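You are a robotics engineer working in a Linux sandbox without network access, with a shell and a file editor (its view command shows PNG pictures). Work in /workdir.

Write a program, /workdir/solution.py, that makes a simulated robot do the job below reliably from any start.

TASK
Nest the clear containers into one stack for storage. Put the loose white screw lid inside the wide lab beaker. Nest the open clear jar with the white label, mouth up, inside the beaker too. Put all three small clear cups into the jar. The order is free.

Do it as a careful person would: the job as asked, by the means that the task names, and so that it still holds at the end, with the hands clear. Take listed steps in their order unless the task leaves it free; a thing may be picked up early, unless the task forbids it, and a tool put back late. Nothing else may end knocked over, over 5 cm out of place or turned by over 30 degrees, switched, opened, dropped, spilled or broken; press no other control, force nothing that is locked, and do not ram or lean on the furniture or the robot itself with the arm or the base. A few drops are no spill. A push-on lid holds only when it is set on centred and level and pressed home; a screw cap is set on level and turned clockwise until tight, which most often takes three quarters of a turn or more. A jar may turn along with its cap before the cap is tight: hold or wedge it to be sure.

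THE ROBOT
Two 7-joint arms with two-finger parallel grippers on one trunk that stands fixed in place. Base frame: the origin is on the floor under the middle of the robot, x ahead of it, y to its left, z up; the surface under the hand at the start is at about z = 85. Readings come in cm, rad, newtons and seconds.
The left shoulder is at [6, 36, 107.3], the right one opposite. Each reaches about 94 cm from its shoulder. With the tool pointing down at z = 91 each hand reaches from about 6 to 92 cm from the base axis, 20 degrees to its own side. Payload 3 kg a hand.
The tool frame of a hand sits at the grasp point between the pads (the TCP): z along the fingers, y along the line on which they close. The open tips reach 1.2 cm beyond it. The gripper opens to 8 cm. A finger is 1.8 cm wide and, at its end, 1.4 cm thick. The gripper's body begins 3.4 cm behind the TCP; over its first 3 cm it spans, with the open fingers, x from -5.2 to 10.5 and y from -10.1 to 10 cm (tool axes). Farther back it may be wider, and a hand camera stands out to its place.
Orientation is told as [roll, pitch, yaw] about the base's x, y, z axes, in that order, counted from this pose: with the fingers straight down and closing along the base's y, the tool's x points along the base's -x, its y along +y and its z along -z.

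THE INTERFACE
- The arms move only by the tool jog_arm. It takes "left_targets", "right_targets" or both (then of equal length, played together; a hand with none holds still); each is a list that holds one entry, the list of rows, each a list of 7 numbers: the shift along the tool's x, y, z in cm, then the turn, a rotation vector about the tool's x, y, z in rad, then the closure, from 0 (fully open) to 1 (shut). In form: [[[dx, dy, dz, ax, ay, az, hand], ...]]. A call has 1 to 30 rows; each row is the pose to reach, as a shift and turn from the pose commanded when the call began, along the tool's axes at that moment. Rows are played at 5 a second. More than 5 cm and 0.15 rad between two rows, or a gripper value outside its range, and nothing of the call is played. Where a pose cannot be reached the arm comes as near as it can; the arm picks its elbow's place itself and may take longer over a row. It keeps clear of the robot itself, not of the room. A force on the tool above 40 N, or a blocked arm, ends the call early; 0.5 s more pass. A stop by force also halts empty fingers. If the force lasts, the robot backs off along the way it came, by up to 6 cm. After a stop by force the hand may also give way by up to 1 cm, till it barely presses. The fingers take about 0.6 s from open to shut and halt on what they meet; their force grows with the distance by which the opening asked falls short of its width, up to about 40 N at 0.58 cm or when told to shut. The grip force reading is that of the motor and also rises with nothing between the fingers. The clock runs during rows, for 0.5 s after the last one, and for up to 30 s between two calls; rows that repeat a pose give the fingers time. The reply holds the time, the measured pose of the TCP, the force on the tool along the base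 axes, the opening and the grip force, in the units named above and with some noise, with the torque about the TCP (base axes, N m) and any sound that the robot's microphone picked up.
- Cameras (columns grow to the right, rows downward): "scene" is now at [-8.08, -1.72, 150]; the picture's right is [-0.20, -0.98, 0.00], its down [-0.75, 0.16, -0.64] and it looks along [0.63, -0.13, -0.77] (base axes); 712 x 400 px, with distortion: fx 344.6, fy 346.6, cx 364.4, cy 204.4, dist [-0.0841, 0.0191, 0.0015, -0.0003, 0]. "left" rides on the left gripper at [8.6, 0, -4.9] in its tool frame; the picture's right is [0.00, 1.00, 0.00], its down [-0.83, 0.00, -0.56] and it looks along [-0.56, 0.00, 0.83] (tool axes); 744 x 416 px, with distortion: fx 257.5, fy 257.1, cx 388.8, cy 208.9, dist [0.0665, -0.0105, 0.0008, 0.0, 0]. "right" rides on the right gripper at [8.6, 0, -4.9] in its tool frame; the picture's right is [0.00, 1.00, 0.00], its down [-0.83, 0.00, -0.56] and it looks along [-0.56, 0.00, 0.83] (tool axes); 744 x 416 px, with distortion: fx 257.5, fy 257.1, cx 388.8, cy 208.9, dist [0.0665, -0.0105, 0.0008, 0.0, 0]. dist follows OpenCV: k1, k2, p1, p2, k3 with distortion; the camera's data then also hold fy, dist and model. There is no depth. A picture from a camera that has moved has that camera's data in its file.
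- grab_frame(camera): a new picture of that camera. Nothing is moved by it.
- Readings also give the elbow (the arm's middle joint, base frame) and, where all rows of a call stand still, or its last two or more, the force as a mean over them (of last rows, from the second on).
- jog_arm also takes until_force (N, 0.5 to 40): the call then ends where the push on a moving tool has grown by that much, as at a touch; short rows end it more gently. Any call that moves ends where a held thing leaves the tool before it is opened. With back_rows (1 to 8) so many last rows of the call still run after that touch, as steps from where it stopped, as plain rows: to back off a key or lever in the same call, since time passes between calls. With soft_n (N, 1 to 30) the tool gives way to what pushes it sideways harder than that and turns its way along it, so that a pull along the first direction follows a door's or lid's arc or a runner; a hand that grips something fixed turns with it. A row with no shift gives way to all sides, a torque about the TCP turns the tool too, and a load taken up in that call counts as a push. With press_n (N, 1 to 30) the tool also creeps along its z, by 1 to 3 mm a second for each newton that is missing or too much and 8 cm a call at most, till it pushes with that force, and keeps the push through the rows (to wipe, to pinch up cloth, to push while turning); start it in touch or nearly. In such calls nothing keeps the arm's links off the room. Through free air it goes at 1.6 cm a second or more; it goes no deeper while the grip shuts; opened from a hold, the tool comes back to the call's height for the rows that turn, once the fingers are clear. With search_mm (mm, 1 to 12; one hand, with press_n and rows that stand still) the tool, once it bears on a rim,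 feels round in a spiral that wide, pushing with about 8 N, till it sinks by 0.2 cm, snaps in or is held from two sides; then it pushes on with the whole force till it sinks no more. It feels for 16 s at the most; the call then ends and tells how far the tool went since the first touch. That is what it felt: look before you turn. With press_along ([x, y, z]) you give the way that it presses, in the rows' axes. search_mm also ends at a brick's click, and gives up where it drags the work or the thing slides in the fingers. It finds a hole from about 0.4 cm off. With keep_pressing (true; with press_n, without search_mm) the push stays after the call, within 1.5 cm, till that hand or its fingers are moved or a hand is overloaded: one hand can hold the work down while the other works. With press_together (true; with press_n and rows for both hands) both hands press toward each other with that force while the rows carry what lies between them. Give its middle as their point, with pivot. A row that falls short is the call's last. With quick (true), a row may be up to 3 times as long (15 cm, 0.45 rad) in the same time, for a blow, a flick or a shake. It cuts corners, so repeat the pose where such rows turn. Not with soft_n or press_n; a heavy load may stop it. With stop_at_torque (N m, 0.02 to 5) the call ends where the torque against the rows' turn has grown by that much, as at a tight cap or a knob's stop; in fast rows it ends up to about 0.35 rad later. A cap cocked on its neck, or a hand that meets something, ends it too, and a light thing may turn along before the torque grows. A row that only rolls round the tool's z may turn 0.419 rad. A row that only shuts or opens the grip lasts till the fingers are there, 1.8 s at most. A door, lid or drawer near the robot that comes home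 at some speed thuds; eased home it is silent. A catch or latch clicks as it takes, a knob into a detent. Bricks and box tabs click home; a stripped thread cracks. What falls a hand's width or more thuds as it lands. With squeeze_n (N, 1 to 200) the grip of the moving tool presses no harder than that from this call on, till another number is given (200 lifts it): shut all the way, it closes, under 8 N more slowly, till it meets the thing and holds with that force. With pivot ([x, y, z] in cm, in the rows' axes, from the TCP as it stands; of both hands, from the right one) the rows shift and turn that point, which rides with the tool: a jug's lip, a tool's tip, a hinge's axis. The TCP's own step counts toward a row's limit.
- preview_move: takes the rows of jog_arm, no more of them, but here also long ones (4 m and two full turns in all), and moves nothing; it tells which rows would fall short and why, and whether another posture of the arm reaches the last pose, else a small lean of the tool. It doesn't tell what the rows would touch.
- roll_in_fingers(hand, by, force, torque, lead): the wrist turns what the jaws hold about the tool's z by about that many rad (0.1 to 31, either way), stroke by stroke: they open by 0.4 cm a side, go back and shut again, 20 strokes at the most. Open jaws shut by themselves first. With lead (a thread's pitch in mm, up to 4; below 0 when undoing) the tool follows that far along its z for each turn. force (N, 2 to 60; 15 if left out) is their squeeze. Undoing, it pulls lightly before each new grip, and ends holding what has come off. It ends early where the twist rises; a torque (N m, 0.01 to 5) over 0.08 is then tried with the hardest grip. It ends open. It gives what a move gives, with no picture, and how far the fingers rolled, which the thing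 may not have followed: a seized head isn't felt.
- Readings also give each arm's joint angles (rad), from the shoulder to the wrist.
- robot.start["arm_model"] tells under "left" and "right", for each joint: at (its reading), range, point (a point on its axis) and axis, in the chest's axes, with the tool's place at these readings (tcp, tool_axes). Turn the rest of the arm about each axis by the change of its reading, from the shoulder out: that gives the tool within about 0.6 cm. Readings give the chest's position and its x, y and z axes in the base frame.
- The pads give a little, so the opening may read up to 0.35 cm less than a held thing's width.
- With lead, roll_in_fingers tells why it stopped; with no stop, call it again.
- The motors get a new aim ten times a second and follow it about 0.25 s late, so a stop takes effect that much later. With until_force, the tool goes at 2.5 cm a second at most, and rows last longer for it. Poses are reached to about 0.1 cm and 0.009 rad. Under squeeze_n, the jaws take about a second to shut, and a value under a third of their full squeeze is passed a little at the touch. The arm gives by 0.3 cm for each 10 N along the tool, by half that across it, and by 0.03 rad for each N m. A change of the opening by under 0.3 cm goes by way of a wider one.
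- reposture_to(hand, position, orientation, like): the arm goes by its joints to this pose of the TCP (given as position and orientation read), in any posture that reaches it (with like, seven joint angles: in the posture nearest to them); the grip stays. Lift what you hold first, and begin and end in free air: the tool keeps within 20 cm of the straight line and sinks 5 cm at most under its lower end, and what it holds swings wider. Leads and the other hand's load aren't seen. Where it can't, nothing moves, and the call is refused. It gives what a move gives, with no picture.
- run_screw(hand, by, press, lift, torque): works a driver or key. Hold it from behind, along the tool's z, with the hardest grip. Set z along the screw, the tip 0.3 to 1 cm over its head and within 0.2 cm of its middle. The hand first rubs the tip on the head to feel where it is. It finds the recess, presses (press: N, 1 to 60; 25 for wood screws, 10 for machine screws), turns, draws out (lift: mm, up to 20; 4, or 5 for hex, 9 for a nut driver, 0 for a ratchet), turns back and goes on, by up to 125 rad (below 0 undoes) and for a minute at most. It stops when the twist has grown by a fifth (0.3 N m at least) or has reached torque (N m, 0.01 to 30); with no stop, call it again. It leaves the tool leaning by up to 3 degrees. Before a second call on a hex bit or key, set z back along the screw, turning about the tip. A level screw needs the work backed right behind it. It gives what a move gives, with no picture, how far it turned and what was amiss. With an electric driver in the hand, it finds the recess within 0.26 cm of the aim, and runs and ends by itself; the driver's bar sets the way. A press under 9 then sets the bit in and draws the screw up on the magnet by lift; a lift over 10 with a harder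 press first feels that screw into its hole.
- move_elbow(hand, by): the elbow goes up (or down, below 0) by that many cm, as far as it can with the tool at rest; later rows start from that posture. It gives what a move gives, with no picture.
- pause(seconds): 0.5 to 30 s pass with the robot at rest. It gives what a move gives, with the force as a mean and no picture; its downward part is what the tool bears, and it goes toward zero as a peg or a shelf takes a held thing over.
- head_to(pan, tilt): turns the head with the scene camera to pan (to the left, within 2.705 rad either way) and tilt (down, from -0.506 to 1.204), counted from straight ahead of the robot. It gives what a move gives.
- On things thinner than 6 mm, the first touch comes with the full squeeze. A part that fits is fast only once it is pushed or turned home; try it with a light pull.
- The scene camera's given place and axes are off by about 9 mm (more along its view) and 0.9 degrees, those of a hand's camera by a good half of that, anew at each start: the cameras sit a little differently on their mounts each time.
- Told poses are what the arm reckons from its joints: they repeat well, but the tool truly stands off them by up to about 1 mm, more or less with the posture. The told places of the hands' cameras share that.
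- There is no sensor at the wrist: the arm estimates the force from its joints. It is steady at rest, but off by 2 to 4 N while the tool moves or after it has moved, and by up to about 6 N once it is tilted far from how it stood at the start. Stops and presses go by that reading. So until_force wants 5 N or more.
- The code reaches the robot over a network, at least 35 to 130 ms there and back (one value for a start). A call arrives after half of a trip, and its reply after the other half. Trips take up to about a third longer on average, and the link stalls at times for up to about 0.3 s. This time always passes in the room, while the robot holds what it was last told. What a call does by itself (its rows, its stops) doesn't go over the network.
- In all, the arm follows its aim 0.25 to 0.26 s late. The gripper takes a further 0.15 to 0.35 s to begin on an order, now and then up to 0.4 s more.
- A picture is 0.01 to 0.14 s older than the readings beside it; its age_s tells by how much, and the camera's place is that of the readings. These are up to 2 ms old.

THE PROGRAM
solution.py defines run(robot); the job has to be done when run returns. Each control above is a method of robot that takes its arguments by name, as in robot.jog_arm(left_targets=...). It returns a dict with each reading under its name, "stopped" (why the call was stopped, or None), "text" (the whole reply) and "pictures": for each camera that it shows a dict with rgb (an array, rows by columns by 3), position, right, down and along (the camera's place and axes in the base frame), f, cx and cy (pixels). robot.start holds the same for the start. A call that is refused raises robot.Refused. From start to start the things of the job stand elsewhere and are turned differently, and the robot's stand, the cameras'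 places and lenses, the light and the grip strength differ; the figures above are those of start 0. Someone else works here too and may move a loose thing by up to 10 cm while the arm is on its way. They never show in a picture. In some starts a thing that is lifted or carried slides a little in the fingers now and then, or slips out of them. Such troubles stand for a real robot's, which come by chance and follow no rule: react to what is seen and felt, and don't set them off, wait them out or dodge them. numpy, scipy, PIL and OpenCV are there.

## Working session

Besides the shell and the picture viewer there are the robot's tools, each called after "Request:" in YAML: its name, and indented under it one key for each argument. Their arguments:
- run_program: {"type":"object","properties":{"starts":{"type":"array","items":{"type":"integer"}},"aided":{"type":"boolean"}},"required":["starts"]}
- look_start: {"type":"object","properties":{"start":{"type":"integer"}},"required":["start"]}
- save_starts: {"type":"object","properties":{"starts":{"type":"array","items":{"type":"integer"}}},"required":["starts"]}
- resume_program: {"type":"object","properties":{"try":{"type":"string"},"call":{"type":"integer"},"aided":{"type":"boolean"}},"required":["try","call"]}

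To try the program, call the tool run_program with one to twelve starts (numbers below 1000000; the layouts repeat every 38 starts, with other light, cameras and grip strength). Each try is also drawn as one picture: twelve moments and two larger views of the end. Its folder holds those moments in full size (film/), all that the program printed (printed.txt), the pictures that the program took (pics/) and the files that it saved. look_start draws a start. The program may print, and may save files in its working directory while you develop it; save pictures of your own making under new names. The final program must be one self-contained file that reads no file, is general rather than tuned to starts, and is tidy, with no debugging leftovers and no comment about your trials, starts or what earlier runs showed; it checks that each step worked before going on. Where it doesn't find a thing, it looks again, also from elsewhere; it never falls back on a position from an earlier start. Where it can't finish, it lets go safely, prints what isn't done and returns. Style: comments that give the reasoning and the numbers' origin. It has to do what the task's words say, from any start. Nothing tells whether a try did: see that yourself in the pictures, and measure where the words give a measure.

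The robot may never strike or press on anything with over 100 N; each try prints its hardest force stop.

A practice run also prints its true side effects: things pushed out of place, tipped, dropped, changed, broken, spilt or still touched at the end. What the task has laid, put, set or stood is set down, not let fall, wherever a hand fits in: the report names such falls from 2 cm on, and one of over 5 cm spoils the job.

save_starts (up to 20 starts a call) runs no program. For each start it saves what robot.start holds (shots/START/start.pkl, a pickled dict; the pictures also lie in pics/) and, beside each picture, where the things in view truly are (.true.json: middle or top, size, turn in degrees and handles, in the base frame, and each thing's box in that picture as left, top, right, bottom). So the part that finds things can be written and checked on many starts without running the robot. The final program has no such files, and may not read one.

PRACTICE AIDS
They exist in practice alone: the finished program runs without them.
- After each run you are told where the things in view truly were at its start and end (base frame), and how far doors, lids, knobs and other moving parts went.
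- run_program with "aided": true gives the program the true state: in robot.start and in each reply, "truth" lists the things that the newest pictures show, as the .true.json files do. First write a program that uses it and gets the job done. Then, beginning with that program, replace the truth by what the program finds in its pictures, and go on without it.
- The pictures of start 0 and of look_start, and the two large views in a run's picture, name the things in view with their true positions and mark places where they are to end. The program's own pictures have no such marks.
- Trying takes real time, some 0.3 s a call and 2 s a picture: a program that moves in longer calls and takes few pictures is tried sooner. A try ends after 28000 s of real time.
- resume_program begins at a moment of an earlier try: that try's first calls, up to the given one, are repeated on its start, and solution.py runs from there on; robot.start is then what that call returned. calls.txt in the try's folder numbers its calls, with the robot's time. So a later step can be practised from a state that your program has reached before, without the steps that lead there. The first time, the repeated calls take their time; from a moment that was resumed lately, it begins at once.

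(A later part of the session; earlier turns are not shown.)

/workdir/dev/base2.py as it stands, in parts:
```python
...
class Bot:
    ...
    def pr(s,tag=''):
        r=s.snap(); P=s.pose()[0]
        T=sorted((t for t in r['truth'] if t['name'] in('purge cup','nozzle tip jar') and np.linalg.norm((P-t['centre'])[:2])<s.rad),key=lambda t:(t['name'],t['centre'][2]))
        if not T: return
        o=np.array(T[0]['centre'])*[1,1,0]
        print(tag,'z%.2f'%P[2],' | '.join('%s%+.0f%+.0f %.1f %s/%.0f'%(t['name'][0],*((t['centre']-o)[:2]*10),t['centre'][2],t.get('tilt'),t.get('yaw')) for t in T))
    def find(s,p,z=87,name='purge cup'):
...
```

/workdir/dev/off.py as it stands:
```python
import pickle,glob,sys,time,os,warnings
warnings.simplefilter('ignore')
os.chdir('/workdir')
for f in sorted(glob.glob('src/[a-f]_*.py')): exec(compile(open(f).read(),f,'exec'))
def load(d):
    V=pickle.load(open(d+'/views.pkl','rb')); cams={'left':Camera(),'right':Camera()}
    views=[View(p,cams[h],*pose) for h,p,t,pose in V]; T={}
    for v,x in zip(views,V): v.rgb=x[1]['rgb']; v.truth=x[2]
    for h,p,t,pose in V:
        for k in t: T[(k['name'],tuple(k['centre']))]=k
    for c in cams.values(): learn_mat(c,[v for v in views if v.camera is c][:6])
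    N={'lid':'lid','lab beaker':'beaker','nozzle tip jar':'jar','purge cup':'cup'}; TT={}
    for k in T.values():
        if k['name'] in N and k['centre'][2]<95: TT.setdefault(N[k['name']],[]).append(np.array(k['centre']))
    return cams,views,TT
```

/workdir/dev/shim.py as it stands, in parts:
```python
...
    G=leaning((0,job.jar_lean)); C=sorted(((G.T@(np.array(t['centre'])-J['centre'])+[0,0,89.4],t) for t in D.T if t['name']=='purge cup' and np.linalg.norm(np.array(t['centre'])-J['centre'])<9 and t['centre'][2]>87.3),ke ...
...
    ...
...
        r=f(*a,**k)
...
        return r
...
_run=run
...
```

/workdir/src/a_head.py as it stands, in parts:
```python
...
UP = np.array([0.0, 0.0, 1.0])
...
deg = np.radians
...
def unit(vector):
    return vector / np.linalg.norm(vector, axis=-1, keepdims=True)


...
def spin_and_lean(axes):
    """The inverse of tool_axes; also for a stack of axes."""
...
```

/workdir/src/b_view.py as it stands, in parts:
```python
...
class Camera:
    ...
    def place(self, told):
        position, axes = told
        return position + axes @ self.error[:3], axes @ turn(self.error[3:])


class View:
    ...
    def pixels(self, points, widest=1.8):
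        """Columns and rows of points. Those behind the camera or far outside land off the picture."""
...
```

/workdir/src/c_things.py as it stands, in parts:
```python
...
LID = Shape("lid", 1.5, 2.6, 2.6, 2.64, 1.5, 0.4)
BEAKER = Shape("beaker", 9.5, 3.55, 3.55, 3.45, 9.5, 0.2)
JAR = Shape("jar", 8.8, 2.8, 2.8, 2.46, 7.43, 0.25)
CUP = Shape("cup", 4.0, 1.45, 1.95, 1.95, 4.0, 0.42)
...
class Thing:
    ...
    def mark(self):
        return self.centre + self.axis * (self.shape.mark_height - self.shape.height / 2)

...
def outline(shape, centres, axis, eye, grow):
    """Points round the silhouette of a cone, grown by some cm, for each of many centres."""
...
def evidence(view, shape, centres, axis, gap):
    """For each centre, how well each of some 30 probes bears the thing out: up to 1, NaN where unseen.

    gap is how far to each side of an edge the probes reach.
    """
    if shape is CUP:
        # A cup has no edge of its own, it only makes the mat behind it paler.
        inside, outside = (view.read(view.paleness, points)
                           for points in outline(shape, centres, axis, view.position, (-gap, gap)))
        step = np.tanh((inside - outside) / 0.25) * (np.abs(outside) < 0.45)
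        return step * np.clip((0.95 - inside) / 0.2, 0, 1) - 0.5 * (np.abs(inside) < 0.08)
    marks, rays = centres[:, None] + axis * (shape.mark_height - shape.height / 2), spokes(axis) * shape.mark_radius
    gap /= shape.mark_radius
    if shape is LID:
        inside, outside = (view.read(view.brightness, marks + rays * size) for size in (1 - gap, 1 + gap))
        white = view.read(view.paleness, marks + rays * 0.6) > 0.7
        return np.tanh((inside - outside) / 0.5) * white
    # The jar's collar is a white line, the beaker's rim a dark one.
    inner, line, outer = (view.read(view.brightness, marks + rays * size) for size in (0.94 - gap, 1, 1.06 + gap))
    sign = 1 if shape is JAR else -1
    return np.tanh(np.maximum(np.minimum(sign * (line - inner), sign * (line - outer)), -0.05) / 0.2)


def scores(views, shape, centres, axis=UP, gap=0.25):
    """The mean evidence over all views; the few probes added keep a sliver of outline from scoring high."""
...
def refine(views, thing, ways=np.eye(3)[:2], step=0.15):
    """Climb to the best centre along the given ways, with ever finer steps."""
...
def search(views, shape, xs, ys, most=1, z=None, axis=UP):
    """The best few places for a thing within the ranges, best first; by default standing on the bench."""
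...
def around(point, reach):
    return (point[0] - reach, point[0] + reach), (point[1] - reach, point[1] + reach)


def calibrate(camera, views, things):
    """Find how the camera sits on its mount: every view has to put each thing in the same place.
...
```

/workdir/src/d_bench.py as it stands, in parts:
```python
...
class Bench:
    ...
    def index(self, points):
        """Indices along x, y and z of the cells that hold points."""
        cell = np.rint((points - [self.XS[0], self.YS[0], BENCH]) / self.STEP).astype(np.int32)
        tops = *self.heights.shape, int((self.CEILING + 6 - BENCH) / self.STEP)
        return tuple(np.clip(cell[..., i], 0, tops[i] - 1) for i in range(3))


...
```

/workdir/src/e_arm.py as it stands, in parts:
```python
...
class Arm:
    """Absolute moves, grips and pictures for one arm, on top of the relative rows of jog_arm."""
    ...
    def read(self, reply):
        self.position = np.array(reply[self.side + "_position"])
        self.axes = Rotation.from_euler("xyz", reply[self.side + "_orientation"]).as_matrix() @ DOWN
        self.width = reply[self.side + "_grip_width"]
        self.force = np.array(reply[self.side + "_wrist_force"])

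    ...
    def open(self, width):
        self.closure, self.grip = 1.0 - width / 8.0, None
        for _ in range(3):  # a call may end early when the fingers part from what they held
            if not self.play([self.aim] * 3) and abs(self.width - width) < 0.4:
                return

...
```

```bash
        """Open places where the right hand can take a cup from straight above."""
        room = Room(self.bench, self.things(cup), self.left_hand_at(self.squared))
        places = grid((self.bench.front + 4, self.bench.front + 20), (self.bench.right + 5, 16), 2.0,
                      BENCH + CUP.height / 2).reshape(-1, 3)
        rating = np.minimum(room.distance(places), 9.0) - 0.03 * apart(places, cup.centre)
        goals = (Thing(CUP, place) for place in places[np.argsort(-rating)] if room.distance(place) > 4.5)
        handy = (goal for goal in goals if Grip(self.right, goal, CUP_HOLD, 0.0).best_spin(room, 3).merit > 1.0)
        return list(itertools.islice(handy, 4))

    def square_jar(self):
        """Stand the jar at the front edge with two flats facing left and right."""
        if self.squared is not None and (self.side_grip is not None or apart(self.squared, self.jar.centre) < 0.5):
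            return
        holds = [JAR_BODY, JAR_NECK] if self.nested < 3 else [JAR_NECK]
        self.squared = None

        def plan():
            grips = (self.grip_on_flats(self.jar, hold) for hold in holds)
            return next((grip for grip in grips if grip.merit > -np.inf), None)

        for _ in range(3):
            if not self.work_places():
                break
            grip = self.take(self.jar, plan, on_flats=True)
            if grip:
                self.bring(grip, self.work_places()[0], every=round(2 * np.pi / grip.hold.flats / SPIN_STEP))
                views = self.look_round(self.jar.top)
                calibrate(self.right.camera, views, [self.jar])  # now also from as close as it has to work
                self.jar = self.convinced(*search(views, JAR, *around(self.jar.centre, 1.5)))
                self.squared = self.jar.centre.copy()
                return
            if not self.relocate(self.jar, self.work_places, holds):
                break
        raise Trouble("the jar can't be brought to the front edge")

    def look_round(self, mouth, spins=(-75, 0, 90, 180)):
        """Close views of the jar's mouth from several sides."""
        room, views = self.room(self.right), []
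        self.right.open(8.0)
        for spin in spins:
            axes = tool_axes(deg(spin))
            if self.right.reaches(mouth + 5 * UP, axes) and room.clearance(mouth + 5 * UP, axes, self.right.body()) > 1.6:
                self.travel(self.right, mouth + 5 * UP, axes, room)
                views.append(self.right.look())
        return views

    def hold_jar(self, lean):
        """Have the left hand hold the jar at this lean."""
        arm = self.left
        if self.side_grip is None:
            self.travel(self.right, self.jar.top + [-3, -24, 14], DOWN)
            place = np.append(self.jar.centre[:2], BENCH + SIDE_GRIP_HEIGHT)
            arm.open(8.0)
            arm.move([46, place[1] + 11, 112], SIDE_GRIP)
            arm.move(place + [-11, 0, 2])
            arm.move_exactly(place + [-4.5, 0, 0.8])
            if self.find_again(arm, replace(self.jar)) > 0.8 if False else False:
                pass
            self.side_grip = place
            if arm.feel(np.array([4.5, 0, -0.8]), force=8.0, step=0.5):
                raise Trouble("the left hand met something on its way to the jar")
            arm.move_exactly(place)
            if abs(arm.shut(25.0) - JAR_BODY.width) > 0.35:
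                self.squared = None
                raise Trouble("the left hand missed the jar")
            self.side_grip = arm.aim[0]
        self.lean_jar(lean)

    def lean_jar(self, lean):
        """Tip the jar about the right edge of its foot, which stays on the bench."""
        if lean != self.jar_lean:
            edge = np.append(self.squared[:2] - [0, JAR.foot_radius], BENCH)
            tips = [leaning((0, angle)) for angle in np.linspace(self.jar_lean, lean, 6)[1:]]
            self.jar_lean = lean
            self.jar.centre, self.jar.axis = edge + tips[-1] @ (self.squared - edge), tips[-1] @ UP
            why = self.left.play([(edge + tip @ (self.side_grip - edge), tip @ SIDE_GRIP) for tip in tips])
            if why:
                raise Trouble(f"the left hand stopped: {why}")

    def let_go_of_jar(self):
        if self.side_grip is not None:
            self.lean_jar(0.0)
            self.left.open(8.0)
            place, self.side_grip = self.side_grip, None
            self.left.move(place + [-11, 0, 2], step=2.0)
            self.left.move([46, place[1] + 11, 112])
            self.park(self.left)

    def measure_mouth(self):
        """Where the middle of the held jar's mouth is, from its collar as seen from two sides."""
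        views = self.look_round(self.jar.top, (-75, 90))
        seen = self.convinced(refine(views, self.jar, np.eye(3), 0.3))
        self.jar.centre = seen.centre
        return seen.top

    def drop_in(self, grip, mouth):
        """Lower the held cup into the jar's neck as far as the fingers can follow, and let it go."""
        arm, cup, last = self.right, grip.thing, self.nested == 2
        lean = 0.0 if last else CUP_LEAN
        spin = deg(18)  # half a flat round from the pads there is a corner

        def pose(height, lean):
            return mouth + leaning((0, lean)) @ (height * UP), tool_axes(spin, (0, lean))

        # At 4.7 cm the cup's foot is 1 cm above the mouth; at 1.7 the finger tips are 0.5 cm above it.
        above, inside = pose(4.7, (lean + self.jar_lean) / 2), pose(1.7, lean)
        self.travel(arm, above[0] + UP, above[1], self.room(arm, cup))
        arm.move_exactly(*above)
        self.check_load(arm)
        touched = arm.feel(inside[0] - above[0], inside[1], step=0.4)
        arm.open(5.2)
        self.cups.remove(cup)
        self.nested += 1
        arm.move(*pose(5.0, lean), step=2.0)
        if last:
            self.press_home(mouth)

    def press_home(self, mouth):
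        """The third cup ends in the neck. Press on its rim till the three are nested tight."""
        arm = self.right
        arm.open(2.6)  # the tips then span the rim without entering the cup
        arm.move_exactly(mouth + 5.0 * UP)
        arm.feel(-3.5 * UP)
        place, axes = arm.aim
        circling = [(place + np.append(0.06 * heading(step * np.pi / 2), 0), axes) for step in range(30)]
        arm.play(circling, press_n=14.0)
        proud = arm.position[2] - 1.2 - mouth[2]
        arm.shift(4 * UP, step=1.0)
        arm.aim = arm.position, arm.aim[1]
        if proud > 1.7:
            raise Trouble(f"the last cup stands {proud:.1f} cm out of the jar")

    # ---- all together

    def undone(self):
        if self.beaker is None or self.jar is None:
            return ["all of it: the things were not found"]
        return ["the lid is not in the beaker"] * (not self.lid_is_in) \
            + [f"only {self.nested} of the 3 cups are in the jar"] * (self.nested < 3) \
            + ["the jar is not in the beaker"] * (not self.jar_is_in)

    def work(self):
        if not self.lid_is_in:
            self.lid_into_beaker()
        if self.nested < 3:
            self.cups_into_jar()
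        if not self.jar_is_in:
            self.jar_into_beaker()

    def let_go(self):
        """Set back what a hand holds, and open the hands."""
        for arm in self.arms:
            if arm.grip and abs(arm.width - arm.grip.hold.width) < 0.6:
                grip = arm.grip
                self.travel(arm, grip.position + 1.2 * UP, grip.axes, self.room(arm, grip.thing))
                self.set_down(grip)
            arm.grip = None
        self.let_go_of_jar()


def run(robot):
    job = Job(robot)
    for _ in range(3):
        try:
            job.let_go()
            job.take_stock()
            if not job.undone():
                print("Done.")
                return
            job.work()
        except (Trouble, robot.Refused) as trouble:
            print("Looking again:", trouble)
    print("Not done:", "; ".join(job.undone()))
E
cat > dev/shim.py <<'E'


# ======== debug shim
import pickle,time
class D: views=[]; truth={}; arm=None; quiet=False; T=[]
NAMES={'lid':'lid','lab beaker':'beaker','nozzle tip jar':'jar','purge cup':'cup'}
def _look(self):
    self.play([self.aim]); r=self.robot.grab_frame(camera=self.side); p=r['pictures'][self.side]
    D.T=r.get('truth') or []; D.views.append((self.side,p,D.T,(self.position,self.axes,self.width)))
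    for t in D.T: D.truth[(t['name'],tuple(t['centre']))]=t
    return View(p,self.camera,self.position,self.axes,self.width)
Arm.look=_look
def near(thing,T=None):
    c=[t for t in (T if T is not None else D.T) if NAMES.get(t['name'])==thing.shape.name]
    return min(c,key=lambda t:np.linalg.norm(thing.centre-t['centre'])) if c else None
def err(thing,T=None):
    t=near(thing,T)
    return '%s(%.0f,%.0f)'%(thing.shape.name[0],*thing.centre[:2])+('' if t is None else 'e%+.0f%+.0f%+.0f'%tuple((thing.centre-t['centre'])*100))
def peek(arm):
    if AIDED: D.T=arm.robot.grab_frame(camera=arm.side).get('truth') or []
def stack(job):
    J=near(job.jar)
    if not J: return ''
    G=leaning((0,job.jar_lean)); C=sorted(((G.T@(np.array(t['centre'])-J['centre'])+[0,0,89.4],t) for t in D.T if t['name']=='purge cup' and np.linalg.norm(np.array(t['centre'])-J['centre'])<9 and t['centre'][2]>87.3),key=lambda e:e[0][2])
    return 'J%d/%d '%(J['tilt'],J['yaw']%30)+'|'.join('%+.0f%+.0f %.1f t%s y%d'%(*(c[:2]*10),c[2],t['tilt'],t['yaw']%36) for c,t in C)
def hook(cls,name,after=None,before=None):
    f=getattr(cls,name)
    def g(*a,**k):
        if before: before(*a,**k)
        r=f(*a,**k)
        if after: after(r,*a,**k)
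        return r
    setattr(cls,name,g)
AIDED=False
exec(HOOKS)
_run=run
def run(robot):
    global AIDED
    AIDED='truth' in robot.start
    try: _run(robot)
    finally: pickle.dump(D.views,open('views.pkl','wb'))
E
cat > dev/hooks.py <<'E'
hook(Job,'take_stock',lambda r,j:print('stock',' '.join(err(t,list(D.truth.values()))+'s%.2f'%t.score for t in j.things()),'%.1f %.1f'%(j.bench.front,j.bench.right)),lambda j:D.truth.clear())
hook(Job,'find_again',lambda r,j,a,t:print(' again',a.side[0],err(t),'off%.1f'%r))
def _t(g,j,t,*a,**k):
    if g:
        peek(g.arm); n=near(t); s=np.degrees(spin_and_lean(g.axes)[0]); P=360/max(g.hold.flats,1)
        print(' took',t.shape.name,'spin%.0f tilt%.0f w%.2f'%(s,np.degrees(g.tilt),g.arm.width),'' if n is None else 'x%+.2f yaw%+.0f'%((g.arm.axes.T@(n['centre']-g.arm.position))[0],wrap(n['yaw']-s-(15 if t.shape is JAR else 0),P)))
hook(Job,'take',_t)
hook(Job,'measure_mouth',lambda r,j:print(' mouth',err(j.jar),stack(j)))
def _d(r,j,*a): peek(j.right); print(' in',stack(j))
hook(Job,'drop_in',_d)
E
cat > dev/build.py <<'E'
import glob,sys
s=''.join(open(f).read() for f in sorted(glob.glob('/workdir/src/*.py')))
if len(sys.argv)>1: s+='\nHOOKS=%r\n'%''.join(open('/workdir/dev/%s.py'%h).read() for h in sys.argv[1:])+open('/workdir/dev/shim.py').read()
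open('/workdir/solution.py','w').write(s); compile(s,'s','exec')
E
python3 dev/build.py hooks; python3 -c "
exec(open('/workdir/dev/off.py').read())
for s,l in ((.3,(.2,-.4)),(-2.5,(0,0)),(3,(1.3,0))): print(spin_and_lean(tool_axes(s,l)))
print(len(hand_points(6)))"
```

```text
(np.float64(0.30000000000000004), array([ 0.2, -0.4]))
(np.float64(-2.5), array([0., 0.]))
(np.float64(3.0), array([1.3, 0. ]))
1390
```

Request:
run_program:
  starts: [19]
  aided: true

```text
start 19: the program ran to its end; ended at 285 s after 185 calls; force stops 0; side effects: tip jar was dropped, not set down; picture: runs/049_start19/film.png
truly, at the start (base frame, cm): lid middle [61.0, -8.0, 85.7], turned -90.0 degrees; lab beaker middle [59.7, 13.4, 89.7], turned 7.0 degrees; nozzle tip jar middle [64.0, 3.2, 89.4], turned 157.0 degrees; purge cup middle [67.5, -7.4, 87.0], turned 6.0 degrees; purge cup middle [64.9, -25.1, 87.0], turned 107.0 degrees; purge cup middle [58.8, -26.1, 87.0], turned 69.0 degrees; nozzle tip middle [74.0, 19.5, 86.5], turned -90.0 degrees; nozzle tip middle [74.0, 16.0, 86.5], turned -90.0 degrees; nozzle tip middle [74.0, 23.0, 86.5], turned -90.0 degrees; nozzle tip middle [74.0, 12.5, 86.5], turned -90.0 degrees; sponge middle [76.0, -26.0, 86.6]; lid middle [86.0, -12.0, 97.3], turned -90.0 degrees; lab balance tare button middle [84.4, 26.0, 91.1], slid to -0.0 (shut 0.0, open 0.2); degreaser spray bottle trigger middle [93.0, -34.9, 103.0], turned to -0.0 degrees (shut 0.0, open 20.0)
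truly, at the end (base frame, cm): lid middle [59.9, 13.8, 86.1], turned -108.0 degrees; lab beaker middle [59.7, 13.4, 89.7], turned 7.0 degrees; nozzle tip jar middle [45.0, -38.0, 4.4], turned 76.0 degrees; purge cup middle [67.5, -7.4, 87.0], turned 6.0 degrees; purge cup middle [64.9, -25.1, 87.0], turned 107.0 degrees; purge cup middle [58.8, -26.1, 87.0], turned 69.0 degrees; lot card middle [67.0, 50.0, 85.0], turned -86.0 degrees; pre-inked stamp middle [74.5, 47.0, 88.7], turned -85.0 degrees
truly, parts that move: lab balance tare button slides from 0 (shut) to 2 (open) mm: -0 at the start, -0 to -0 on the way, -0 at the end; degreaser spray bottle trigger turns from 0 (shut) to 20 (open) degrees: -0 at the start, -0 to -0 on the way, -0 at the end; lab balance side door slides from 0 (shut) to 108 (open) mm: 0 at the start, 0 to 0 on the way, 0 at the end; white print button slides from 0 (shut) to 4 (open) mm: -0 at the start, -0 to -0 on the way, -0 at the end; printer power switch turns from 0 (shut) to 90 (open) degrees: 90 at the start, 90 to 90 on the way, 90 at the end
stock l(61,-8)e-8+3+5s0.67 b(60,13)e+31-7+5s0.53 j(64,3)e+6-5+0s0.48 c(68,-7)e+6-6+0s0.74 c(65,-25)e+7-3+0s0.65 c(59,-26)e+7-8+0s0.61 55.4 -41.7
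 again l l(61,-8)e-28+20+5 off0.3
 took lid spin18 tilt0 w5.17 x-0.18 yaw-108
 again l b(60,14)e+8+34+5 off0.5
 again r j(64,3)e+7+19+0 off0.2
 took jar spin83 tilt0 w5.35 x+0.23 yaw-1
Looking again: the jar slipped out of the fingers
Looking again: the jar is not to be seen
Looking again: the jar is not to be seen
Not done: all of it: the things were not found
```

```bash
cd /workdir; sed -n 88,104p runs/049_start19/calls.txt | cut -c1-260
```

```text
88 142.3 s jog_arm
89 143.3 s jog_arm
90 146.4 s jog_arm
91 148.0 s jog_arm
92 148.9 s jog_arm
93 151.8 s jog_arm
94 153.4 s jog_arm
95 154.7 s jog_arm
96 155.5 s jog_arm
97 156.3 s jog_arm
98 158.3 s jog_arm
99 159.3 s jog_arm
100 159.4 s grab_frame
101 161.4 s jog_arm
102 164.7 s jog_arm
103 167.3 s jog_arm
104 169.5 s jog_arm
```

```bash
cd /workdir; python3 - <<'E'
s=open('dev/shim.py').read()
s=s.replace("AIDED=False\n","""AIDED=False
TR=open('trace.txt','w'); _play=Arm.play
def play(a,poses,**k):
    import sys
    r=_play(a,poses,**k); f=sys._getframe(1); n=[]
    while f and len(n)<3:
        if f.f_code.co_name not in('g','try_move','move','play'): n.append(f.f_code.co_name)
        f=f.f_back
    sp,l=spin_and_lean(a.axes)
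    print(a.robot.calls,a.side[0],'%.2f %.2f %.2f s%.0f l%.0f,%.0f w%.2f f%.0f,%.0f,%.0f'%(*a.position,*np.degrees([sp,*l]),a.width,*a.force),'<'.join(n),(r or '')[:60],file=TR,flush=True)
    return r
Arm.play=play
class Counted:
    def __init__(s,r): s.r=r; s.calls=0; s.start=r.start; s.Refused=r.Refused
    def __getattr__(s,n):
        def f(**k): s.calls+=1; return getattr(s.r,n)(**k)
        return f
""")
s=s.replace("try: _run(robot)","try: _run(Counted(robot))")
open('dev/shim.py','w').write(s)
E
sed -i 's/for _ in range(3):\n        try:/XX/' src/g_job.py; python3 dev/build.py hooks
```

```text
(no output)
```

Request:
run_program:
  starts: [19]
  aided: true

```text
start 19: the program ran to its end; ended at 784 s after 523 calls; force stops 0; side effects: cup is still touched; tip jar is still touched; picture: runs/050_start19/film.png
truly, at the start (base frame, cm): lid middle [61.0, -8.0, 85.7], turned -90.0 degrees; lab beaker middle [59.7, 13.4, 89.7], turned 7.0 degrees; nozzle tip jar middle [64.0, 3.2, 89.4], turned 157.0 degrees; purge cup middle [67.5, -7.4, 87.0], turned 6.0 degrees; purge cup middle [64.9, -25.1, 87.0], turned 107.0 degrees; purge cup middle [58.8, -26.1, 87.0], turned 69.0 degrees; nozzle tip middle [74.0, 19.5, 86.5], turned -90.0 degrees; nozzle tip middle [74.0, 16.0, 86.5], turned -90.0 degrees; nozzle tip middle [74.0, 23.0, 86.5], turned -90.0 degrees; nozzle tip middle [74.0, 12.5, 86.5], turned -90.0 degrees; sponge middle [76.0, -26.0, 86.6]; lid middle [86.0, -12.0, 97.3], turned -90.0 degrees; lab balance tare button middle [84.4, 26.0, 91.1], slid to -0.0 (shut 0.0, open 0.2); degreaser spray bottle trigger middle [93.0, -34.9, 103.0], turned to -0.0 degrees (shut 0.0, open 20.0)
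truly, at the end (base frame, cm): lid middle [60.0, 13.5, 86.1], turned -114.0 degrees; lab beaker middle [59.7, 13.4, 89.7], turned 7.0 degrees; nozzle tip jar middle [59.7, -10.6, 89.4], turned 75.0 degrees; purge cup middle [66.2, -21.6, 86.7], turned 21.0 degrees; purge cup middle [58.4, -11.9, 99.0], turned -90.0 degrees; sponge middle [76.0, -26.0, 86.6]; alcohol bottle middle [86.0, -12.0, 91.4], turned -90.0 degrees; lid middle [86.0, -12.0, 97.3], turned -90.0 degrees; nozzle tip middle [74.0, 12.5, 86.5], turned -90.0 degrees; nozzle tip middle [74.0, 16.0, 86.5], turned -90.0 degrees; nozzle tip middle [74.0, 19.5, 86.5], turned -90.0 degrees; nozzle tip middle [74.0, 23.0, 86.5], turned -90.0 degrees; white print button middle [94.0, 3.5, 96.6], slid to -0.0 (shut 0.0, open 0.4); degreaser spray bottle middle [92.0, -32.0, 96.2], turned 110.0 degrees; label printer middle [96.3, 5.5, 90.5], turned -90.0 degrees; printer power switch middle [97.5, 9.5, 97.0], turned to 90.0 degrees (shut 0.0, open 90.0)
truly, parts that move: lab balance tare button slides from 0 (shut) to 2 (open) mm: -0 at the start, -0 to -0 on the way, -0 at the end; degreaser spray bottle trigger turns from 0 (shut) to 20 (open) degrees: -0 at the start, -0 to -0 on the way, -0 at the end; lab balance side door slides from 0 (shut) to 108 (open) mm: 0 at the start, 0 to 0 on the way, 0 at the end; white print button slides from 0 (shut) to 4 (open) mm: -0 at the start, -0 to -0 on the way, -0 at the end; printer power switch turns from 0 (shut) to 90 (open) degrees: 90 at the start, 90 to 90 on the way, 90 at the end
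stock l(61,-8)e-4+3+5s0.72 b(60,13)e+25-3+5s0.68 j(64,3)e+2-3+0s0.51 c(65,-25)e+7-1+0s0.78 c(68,-7)e+2-4+0s0.77 c(59,-26)e+4-6+0s0.66 55.5 -41.7
 again l l(61,-8)e-13+11+5 off0.1
 took lid spin24 tilt0 w5.21 x-0.06 yaw-114
 again l b(60,14)e+19+17+5 off0.2
 again r j(64,3)e+19+29+0 off0.4
 took jar spin82 tilt0 w5.35 x+0.27 yaw-0
 again r c(65,-25)e+13+11+0 off0.1
 took cup spin-6 tilt0 w3.65 x+0.06 yaw+5
Looking again: no clear way for the right hand
stock l(60,14)e+4+9+5s0.60 b(60,13)e+23+1+5s0.63 j(60,-11)e-3+9+0s0.65 c(72,-1)e+6-1+0s0.80 c(59,-26)e-0+7+0s0.65 c(65,-37)e+7+2+0s0.61 55.5 -41.6
 again r c(59,-26)e+6+11+0 off0.1
 took cup spin-0 tilt0 w3.61 x+0.08 yaw-3
solution.py:269: RuntimeWarning: invalid value encountered in divide
  return (total / count).reshape(centres.shape[:-1])
 mouth j(58,-13)e-118-217-65 J0/15 
 again r c(65,-37)e+13+5+0 off0.1
 took cup spin2 tilt0 w3.59 x+0.00 yaw+1
 in J13/15 -12-17 95.8 t12 y17
 mouth j(57,-14)e-234-233-211 J13/15 -12-17 95.8 t12 y17
 again r c(72,-1)e+12+6+0 off0.1
 took cup spin8 tilt0 w3.59 x+0.18 yaw-2
 in J11/15 
 mouth j(58,-12)e-128-31-146 J11/15 
 again r c(59,-29)e+1+4+0 off0.1
 took cup spin109 tilt0 w3.61 x+0.08 yaw-3
Looking again: the last cup stands 3.2 cm out of the jar
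stock l(60,14)e+6+3+5s0.56 b(60,13)e+31+2+5s0.56 j(60,-11)e-6+9+0s0.62 c(71,-18)e+1+4+0s0.78 55.5 -41.5
 again r c(71,-18)e-3+16+0 off0.1
 took cup spin90 tilt0 w3.61 x+0.18 yaw+4
 mouth j(59,-12)e-122-108-116 J0/15 
 again r c(71,-8)e-17+4+0 off0.2
 took cup spin-166 tilt0 w3.57 x+0.07 yaw+0
Looking again: the last cup stands 3.3 cm out of the jar
Not done: the jar is not in the beaker
```

```bash
cd /workdir; grep -n "turn_to_flats" -A7 runs/050_start19/trace.txt | cut -d: -f2- | head -24
```

```text
91 r 64.17 3.43 91.42 s80 l0,0 w7.39 f0,1,-1 turn_to_flats<take<square_jar 
92 r 64.17 3.42 91.43 s80 l0,0 w5.42 f0,1,-2 shut<turn_to_flats<take 
93 r 64.17 3.42 91.43 s80 l0,0 w6.32 f0,1,-1 open<turn_to_flats<take 
94 r 64.17 3.49 91.42 s90 l-0,0 w6.32 f0,-0,-2 turn_to_flats<take<square_jar 
95 r 64.15 3.45 91.43 s90 l0,0 w5.52 f0,-0,-2 shut<turn_to_flats<take 
96 r 64.15 3.45 91.43 s90 l0,0 w6.34 f0,-0,-1 open<turn_to_flats<take 
97 r 64.16 3.44 91.42 s100 l0,0 w6.34 f0,0,-1 turn_to_flats<take<square_jar 
98 r 64.16 3.45 91.42 s100 l0,0 w5.56 f0,0,-1 shut<turn_to_flats<take 
99 r 64.16 3.45 91.42 s100 l0,0 w6.36 f0,-0,-1 open<turn_to_flats<take 
100 r 64.23 3.44 91.38 s82 l-0,0 w6.36 f0,0,-1 move_exactly<turn_to_flats<take 
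101 r 64.25 3.51 91.39 s82 l-0,0 w6.36 f0,0,-1 move_exactly<turn_to_flats<take 
102 r 64.12 3.54 91.42 s82 l0,0 w6.36 f0,0,-2 move_exactly<turn_to_flats<take 
103 r 64.20 3.50 91.46 s82 l0,0 w6.36 f-0,1,-2 move_exactly<turn_to_flats<take 
85-104 r 64.26 3.46 91.46 s82 l0,0 w5.35 f-0,0,-2 shut<take<square_jar 
86-105 r 64.24 3.46 92.18 s82 l0,0 w5.35 f-0,-0,-3 shift<take<square_jar 
87-107 r 64.22 3.50 97.03 s82 l-0,0 w5.35 f-0,-0,-1 travel<bring<square_jar 
88-108 r 59.76 -10.96 97.15 s0 l0,-0 w5.35 f0,1,-2 travel<bring<square_jar 
89-109 r 59.79 -10.98 92.56 s-0 l0,-0 w5.35 f-0,0,-1 travel<bring<square_jar 
90-110 r 59.80 -11.00 92.54 s-0 l0,-0 w5.35 f-0,1,-1 move_exactly<set_down<bring 
91-111 r 59.80 -11.00 92.54 s-0 l0,-0 w5.35 f-0,0,-1 move_exactly<set_down<bring 
--
263 r 65.42 -36.67 88.67 s-12 l0,0 w5.61 f0,-0,-0 turn_to_flats<take<cups_into_jar 
264 r 65.43 -36.65 88.71 s-12 l0,0 w3.91 f0,-0,-0 shut<turn_to_flats<take stopped in row 3 (right hand): the held thing left the tool;
265 r 65.43 -36.65 88.71 s-12 l0,0 w3.84 f0,-0,-0 shut<turn_to_flats<take 
```

```bash
cd /workdir; ls runs/049_start19/film; sed -n 70,100p runs/049_start19/calls.txt | tr '\n' ';'; grep -c "left the tool" runs/050_start19/trace.txt;  grep "left the tool" runs/050_start19/trace.txt | cut -c1-110 | head; python3 - <<'E'
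import cv2,numpy as np,glob
fs=sorted(glob.glob('runs/049_start19/film/*'))
ims=[cv2.imread(f) for f in fs[5:8]]
print([i.shape for i in ims])
cv2.imwrite('v/m.png',np.hstack([cv2.resize(i,(500,500*i.shape[0]//i.shape[1])) for i in ims]))
E
```

```text
00_0s.png
01_19s.png
02_40s.png
03_57s.png
04_95s.png
05_113s.png
06_134s.png
07_161s.png
08_191s.png
09_213s.png
10_251s.png
11_285s.png
70 116.6 s jog_arm;71 118.6 s jog_arm;72 119.4 s jog_arm;73 120.6 s jog_arm;74 124.5 s jog_arm;75 126.1 s jog_arm;76 126.9 s jog_arm;77 127.0 s grab_frame;78 128.6 s jog_arm;79 129.4 s jog_arm;80 130.2 s jog_arm;81 131.0 s jog_arm;82 131.8 s jog_arm;83 134.2 s jog_arm;84 134.9 s jog_arm;85 135.7 s jog_arm;86 136.7 s jog_arm;87 140.9 s jog_arm;88 142.3 s jog_arm;89 143.3 s jog_arm;90 146.4 s jog_arm;91 148.0 s jog_arm;92 148.9 s jog_arm;93 151.8 s jog_arm;94 153.4 s jog_arm;95 154.7 s jog_arm;96 155.5 s jog_arm;97 156.3 s jog_arm;98 158.3 s jog_arm;99 159.3 s jog_arm;100 159.4 s grab_frame;3
264 r 65.43 -36.65 88.71 s-12 l0,0 w3.91 f0,-0,-0 shut<turn_to_flats<take stopped in row 3 (right hand): the h
348 r 59.41 -28.52 88.67 s96 l0,-0 w3.70 f0,1,-2 shut<turn_to_flats<take stopped in row 3 (right hand): the he
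498 r 71.31 -8.46 88.75 s-150 l-0,-0 w3.80 f-0,1,-2 shut<turn_to_flats<take stopped in row 3 (right hand): the
[(400, 640, 3), (400, 640, 3), (400, 640, 3)]
```

View /workdir/v/m.png

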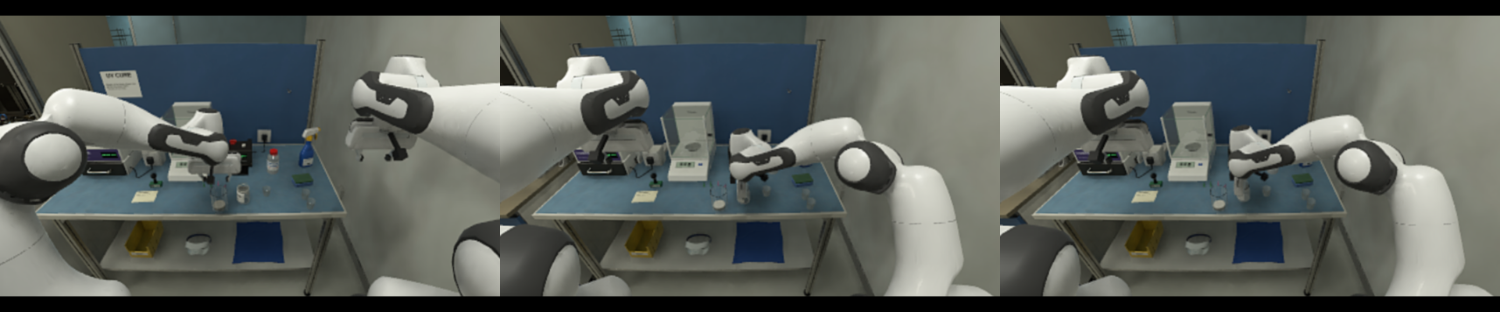

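```bash
cd /workdir; cat > solution.py <<'E'
def run(robot):
    s=robot.start; print(s['right_position'],s['right_grip_width'],s['stopped'])
    r=robot.grab_frame(camera='right')
    print([(t['centre'],t['tilt']) for t in r['truth'] if 'jar' in t['name']])
E
```

```text
(no output)
```

Request:
resume_program:
  try: "runs/049_start19"
  call: 101
  aided: true

```text
start 19: the program ran to its end; ended at 162 s after 1 calls; force stops 0; side effects: tip jar is still touched; picture: runs/051_start19/film.png
truly, at the start (base frame, cm): lid middle [61.0, -8.0, 85.7], turned -90.0 degrees; lab beaker middle [59.7, 13.4, 89.7], turned 7.0 degrees; nozzle tip jar middle [64.0, 3.2, 89.4], turned 157.0 degrees; purge cup middle [67.5, -7.4, 87.0], turned 6.0 degrees; purge cup middle [64.9, -25.1, 87.0], turned 107.0 degrees; purge cup middle [58.8, -26.1, 87.0], turned 69.0 degrees; nozzle tip middle [74.0, 19.5, 86.5], turned -90.0 degrees; nozzle tip middle [74.0, 16.0, 86.5], turned -90.0 degrees; nozzle tip middle [74.0, 23.0, 86.5], turned -90.0 degrees; nozzle tip middle [74.0, 12.5, 86.5], turned -90.0 degrees; sponge middle [76.0, -26.0, 86.6]; lid middle [86.0, -12.0, 97.3], turned -90.0 degrees; lab balance tare button middle [84.4, 26.0, 91.1], slid to -0.0 (shut 0.0, open 0.2); degreaser spray bottle trigger middle [93.0, -34.9, 103.0], turned to -0.0 degrees (shut 0.0, open 20.0)
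truly, at the end (base frame, cm): lid middle [59.9, 13.8, 86.1], turned -108.0 degrees; lab beaker middle [59.7, 13.4, 89.7], turned 7.0 degrees; nozzle tip jar middle [64.1, 3.2, 90.6], turned 157.0 degrees; purge cup middle [67.5, -7.4, 87.0], turned 6.0 degrees; purge cup middle [64.9, -25.1, 87.0], turned 107.0 degrees; purge cup middle [58.8, -26.1, 87.0], turned 69.0 degrees; nozzle tip middle [74.0, 12.5, 86.5], turned -90.0 degrees; nozzle tip middle [74.0, 16.0, 86.5], turned -90.0 degrees; nozzle tip middle [74.0, 19.5, 86.5], turned -90.0 degrees; nozzle tip middle [74.0, 23.0, 86.5], turned -90.0 degrees; alcohol bottle middle [86.0, -12.0, 91.4], turned -90.0 degrees; lid middle [86.0, -12.0, 97.3], turned -90.0 degrees; white print button middle [94.0, 3.5, 96.6], slid to -0.0 (shut 0.0, open 0.4); lab balance tare button middle [84.4, 26.0, 91.1], slid to -0.0 (shut 0.0, open 0.2); sponge middle [76.0, -26.0, 86.6]; label printer middle [96.3, 5.5, 90.5], turned -90.0 degrees
truly, parts that move: lab balance tare button slides from 0 (shut) to 2 (open) mm: -0 at the start, -0 to -0 on the way, -0 at the end; degreaser spray bottle trigger turns from 0 (shut) to 20 (open) degrees: -0 at the start, -0 to -0 on the way, -0 at the end; lab balance side door slides from 0 (shut) to 108 (open) mm: 0 at the start, 0 to 0 on the way, 0 at the end; white print button slides from 0 (shut) to 4 (open) mm: -0 at the start, -0 to -0 on the way, -0 at the end; printer power switch turns from 0 (shut) to 90 (open) degrees: 90 at the start, 90 to 90 on the way, 90 at the end
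[64.1, 3.42, 92.62] 5.35 None
[([64.1, 3.2, 90.6], 0)]
```

Request:
resume_program:
  try: "runs/049_start19"
  call: 102
  aided: true

```text
start 19: the program ran to its end; ended at 165 s after 1 calls; force stops 0; side effects: tip jar is still touched; picture: runs/052_start19/film.png
truly, at the start (base frame, cm): lid middle [61.0, -8.0, 85.7], turned -90.0 degrees; lab beaker middle [59.7, 13.4, 89.7], turned 7.0 degrees; nozzle tip jar middle [64.0, 3.2, 89.4], turned 157.0 degrees; purge cup middle [67.5, -7.4, 87.0], turned 6.0 degrees; purge cup middle [64.9, -25.1, 87.0], turned 107.0 degrees; purge cup middle [58.8, -26.1, 87.0], turned 69.0 degrees; nozzle tip middle [74.0, 19.5, 86.5], turned -90.0 degrees; nozzle tip middle [74.0, 16.0, 86.5], turned -90.0 degrees; nozzle tip middle [74.0, 23.0, 86.5], turned -90.0 degrees; nozzle tip middle [74.0, 12.5, 86.5], turned -90.0 degrees; sponge middle [76.0, -26.0, 86.6]; lid middle [86.0, -12.0, 97.3], turned -90.0 degrees; lab balance tare button middle [84.4, 26.0, 91.1], slid to -0.0 (shut 0.0, open 0.2); degreaser spray bottle trigger middle [93.0, -34.9, 103.0], turned to -0.0 degrees (shut 0.0, open 20.0)
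truly, at the end (base frame, cm): lab beaker middle [59.7, 13.4, 89.7], turned 7.0 degrees; nozzle tip jar middle [59.7, -10.1, 89.4], turned 77.0 degrees; purge cup middle [67.5, -7.4, 87.0], turned 6.0 degrees; purge cup middle [64.9, -25.1, 87.0], turned 107.0 degrees; purge cup middle [58.8, -26.1, 87.0], turned 69.0 degrees; sponge middle [76.0, -26.0, 86.6]; alcohol bottle middle [86.0, -12.0, 91.4], turned -90.0 degrees; lid middle [86.0, -12.0, 97.3], turned -90.0 degrees; nozzle tip middle [74.0, 12.5, 86.5], turned -90.0 degrees; nozzle tip middle [74.0, 16.0, 86.5], turned -90.0 degrees; nozzle tip middle [74.0, 19.5, 86.5], turned -90.0 degrees; nozzle tip middle [74.0, 23.0, 86.5], turned -90.0 degrees; degreaser spray bottle middle [92.0, -32.0, 96.2], turned 110.0 degrees; label printer middle [96.3, 5.5, 90.5], turned -90.0 degrees; printer power switch middle [97.5, 9.5, 97.0], turned to 90.0 degrees (shut 0.0, open 90.0); lot card middle [67.0, 50.0, 85.0], turned -86.0 degrees
truly, parts that move: lab balance tare button slides from 0 (shut) to 2 (open) mm: -0 at the start, -0 to -0 on the way, -0 at the end; degreaser spray bottle trigger turns from 0 (shut) to 20 (open) degrees: -0 at the start, -0 to -0 on the way, -0 at the end; printer power switch turns from 0 (shut) to 90 (open) degrees: 90 at the start, 90 to 90 on the way, 90 at the end; lab balance side door slides from 0 (shut) to 108 (open) mm: 0 at the start, 0 to 0 on the way, 0 at the end
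[59.72, -9.98, 92.59] 4.94 None
[([59.7, -10.1, 89.4], 0)]
```

```bash
cd /workdir; cat > dev/t9.py <<'E'
exec(open('/workdir/dev/off.py').read())
d=sys.argv[1]
cams,views,T=load(d); N={'lid':LID,'lab beaker':BEAKER,'nozzle tip jar':JAR,'purge cup':CUP}
for h,c in cams.items():
    vs=[v for v in views if v.camera is c]
    t0={N[t['name']]:t for v in vs[:6] for t in v.truth if t['name'] in N and t['centre'][2]<95}
    calibrate(c,vs[:6],[Thing(s,np.array([*t0[s]['centre'][:2],85+s.height/2])) for s in (LID,JAR,BEAKER)])
    print(h,'survey',np.round(c.error[:3],2),np.round(np.degrees(c.error[3:]),2),[len(r) for m,r in c.sightings])
    S=[]
    for i,v in enumerate(vs):
        for t in v.truth:
            s=N.get(t['name'])
            if s and t['tilt']<1 and abs(t['centre'][2]-85-s.height/2)<.11:
                C=np.array([*t['centre'][:2],85+s.height/2]); f=search([v],s,*around(C,.8))[0]
                if f.score>1.2*s.convincing and np.isfinite(evidence(v,s,f.centre[None],UP,.25)).mean()>.8:
                    p,a=c.place(v.told); S.append((i,v,s,tuple(C),f.mark[2],a.T@unit(f.mark-p)))
    keys=sorted({(s.name,C) for i,v,s,C,z,r in S})
    def res(u,all=False):
        c.error=u[:6]; o=[]
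        for i,v,s,C,z,r in S:
            p,a=c.place(v.told); w=a@r; q=p+w*(z-p[2])/w[2]; k=keys.index((s.name,C))
            o.append((q[:2]-C[:2]-u[6+2*k:8+2*k])*(1 if all else 15/np.linalg.norm(q-p)))
        return np.array(o) if all else np.concatenate(o+[u[6:]*.05])
    u=optimize.least_squares(res,np.r_[c.error,np.zeros(2*len(keys))],loss='cauchy',f_scale=.04).x; R=res(u,True)
    print(h,'all   ',np.round(u[:3],2),np.round(np.degrees(u[3:6]),2),' '.join('%s%+.0f%+.0f'%(k[0][0],*(u[6+2*j:8+2*j]*100)) for j,k in enumerate(keys)))
    for s0 in (LID,JAR,BEAKER,CUP):
        D=np.array([np.linalg.norm(v.position-C) for i,v,s,C,z,r in S]); m=np.array([s is s0 for i,v,s,C,z,r in S])
        print('  ',s0.name,'far rms %.3f n%d'%(np.sqrt((R[m&(D>20)]**2).mean()),(m&(D>20)).sum()),'near',' '.join('%+.0f%+.0f'%tuple(x*100) for x in R[m&(D<=20)]))
E
python3 dev/t9.py runs/050_start19
```

```text
left survey [ 0.34  0.22 -0.71] [-0.19  0.07 -0.13] [3, 2]
left all    [ 0.05  0.4  -0.85] [ 0.24  0.56 -0.05] b+25+1 c+9-13 c+7-10 c+4-6 c+9-5 c+9-5 j-1-0 j-1+6 l-5-1
   lid far rms 0.057 n1 near -0-0
   jar far rms 0.066 n5 near 
   beaker far rms 0.051 n11 near +1+0 +3+0
   cup far rms 0.037 n21 near 
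right survey [-0.26  0.11  1.3 ] [ 0.28 -0.08  0.18] [3]
right all    [ 0.05 -0.05  1.52] [ 0.24 -0.39  0.45] b+19+8 c+3+6 c+7+5 c+5+7 c+9+1 c+1+10 c+1+11 c-12+4 c+3+9 j-0+6 j-2-0 j-5+10 l+4+2
   lid far rms 0.060 n3 near 
   jar far rms 0.080 n8 near -0+0 -0-1 -2+0 +3+1
   beaker far rms 0.001 n1 near 
   cup far rms 0.040 n31 near -14+1 +1+1 -4+13 +1-1 +0-0 -1+1 +8-3 +1-14 -5-0 -0+0
```

```bash
cd /workdir; cat > dev/t10.py <<'E'
exec(open('/workdir/dev/off.py').read())
cams,views,T=load('runs/050_start19'); c=cams['right']; c.error=np.r_[.05,-.05,1.52,deg([.24,-.39,.45])]
ims=[];ims2=[]
for v in views:
    if v.camera is not c: continue
    for t in v.truth:
        C=np.array(t['centre'])
        if t['name']=='purge cup' and t['tilt']<1 and np.linalg.norm(v.position-C)<15.5:
            f=search([v],CUP,*around(C,.8))[0]; g=refine([v],f,np.eye(3)); print(np.round(f.centre-C,2),'%.2f'%f.score,np.round(g.centre-C,2),'%.2f'%g.score)
            u,w=v.pixels(f.centre); o=np.stack(v.pixels(outline(CUP,f.centre[None],UP,v.position,[0])[0][0]),-1)
            for L,src in((ims,np.clip(v.rgb[...,::-1]*1.5,0,255).astype(np.uint8)),(ims2,cv2.applyColorMap(np.clip(np.nan_to_num(v.paleness)*300+50,0,255).astype(np.uint8),cv2.COLORMAP_TURBO))):
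                im=cv2.resize(cv2.getRectSubPix(src,(124,124),(float(u),float(w))),(372,372),interpolation=cv2.INTER_CUBIC)
                for p in o: cv2.circle(im,tuple(np.rint((p-[u,w])*3+185.5).astype(int)),2,(0,0,255),-1)
                L.append(im)
cv2.imwrite('v/m.png',np.vstack([np.hstack(ims[-4:]),np.hstack(ims2[-4:])]))
E
python3 dev/t10.py
```

```text
[0.04 0.04 0.  ] 0.74 [-0.15  0.07  0.38] 0.73
[0.02 0.13 0.  ] 0.57 [0.02 0.17 0.41] 0.57
[0.02 0.07 0.  ] 0.65 [-0.24  0.04  0.41] 0.68
[0.08 0.02 0.  ] 0.71 [-0.15  0.02  0.39] 0.73
[0.07 0.09 0.  ] 0.70 [ 0.06 -0.04  0.17] 0.70
[0.08 0.02 0.  ] 0.72 [-0.13  0.04  0.34] 0.73
[0.   0.02 0.  ] 0.53 [ 0.06 -0.21  0.34] 0.55
[-0.02  0.13  0.  ] 0.67 [-0.02  0.02  0.19] 0.69
[-0.14  0.06  0.  ] 0.74 [0.03 0.09 0.21] 0.75
```

View /workdir/v/m.png

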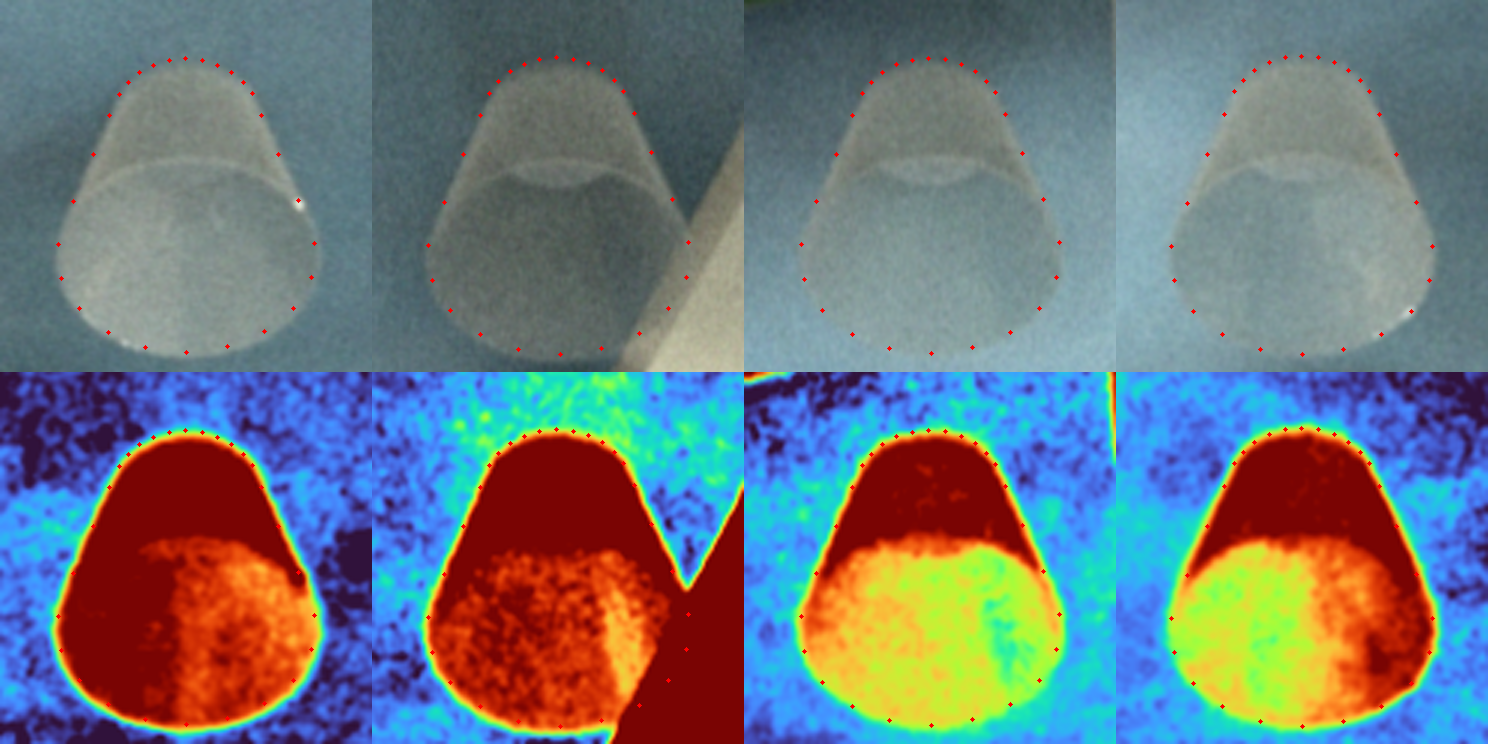

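```bash
cd /workdir; sed -i 's/np.clip((0.95 - inside) \/ 0.2, 0, 1)/np.clip((1.15 - inside) \/ 0.2, 0, 1)/' src/c_things.py; cat > dev/t11.py <<'E'
exec(open('/workdir/dev/off.py').read())
cams,views,T=load('runs/050_start19'); c=cams['right']; c.error=np.r_[.05,-.05,1.52,deg([.24,-.39,.45])]
S=[(v,np.array(t['centre'])) for v in views if v.camera is c for t in v.truth if t['name']=='purge cup' and t['tilt']<1 and np.linalg.norm(v.position-t['centre'])<15.5]
for rt,rf,h in [(1.95,1.45,4),(2,1.45,4),(2.05,1.45,4),(2,1.4,4),(2,1.5,4),(2.03,1.4,4),(2.03,1.35,4),(2,1.4,4.1),(2,1.45,4.1)]:
    for k,x in(('top_radius',rt),('foot_radius',rf),('height',h)): object.__setattr__(CUP,k,x)
    F=[search([v],CUP,*around(C,.8))[0] for v,C in S]
    print(rt,rf,h,'%.3f'%np.mean([scores([v],CUP,f.centre[None],UP,.08)[0] for (v,C),f in zip(S,F)]),' '.join('%+.0f%+.0f'%tuple((f.centre-C)[:2]*100) for (v,C),f in zip(S,F)))
E
python3 dev/t11.py
```

```text
1.95 1.45 4 0.660 +8+9 +2+13 +9+7 +15+6 +9+11 +15+4 -2+11 -4+19 -16+8
2 1.45 4 0.708 +8+7 +6+15 +8+7 +15+4 +9+9 +15+4 -2+9 -4+15 -15+6
2.05 1.45 4 0.704 +8+7 +6+13 +7+7 +15+2 +11+7 +13+4 -2+7 -4+13 -11+6
2 1.4 4 0.690 +4+7 +0+15 +4+7 +11+4 +9+4 +11+6 +0+6 -4+11 -11+7
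2 1.5 4 0.710 +13+7 +9+13 +11+7 +19+4 +11+13 +19+4 -4+13 -6+17 -16+6
2.03 1.4 4 0.696 +2+7 +0+15 +4+7 +11+2 +11+4 +9+6 +0+4 -4+9 -9+6
2.03 1.35 4 0.666 -2+7 -4+17 +0+7 +8+4 +9+2 +6+6 +2-0 -4+7 -7+8
2 1.4 4.1 0.701 +2+7 +2+17 +0+7 +8+4 +9+2 +8+6 +0+2 -4+6 -4+8
2 1.45 4.1 0.706 +8+9 +6+15 +4+7 +13+4 +6+7 +11+4 -2+6 -4+9 -7+8
```

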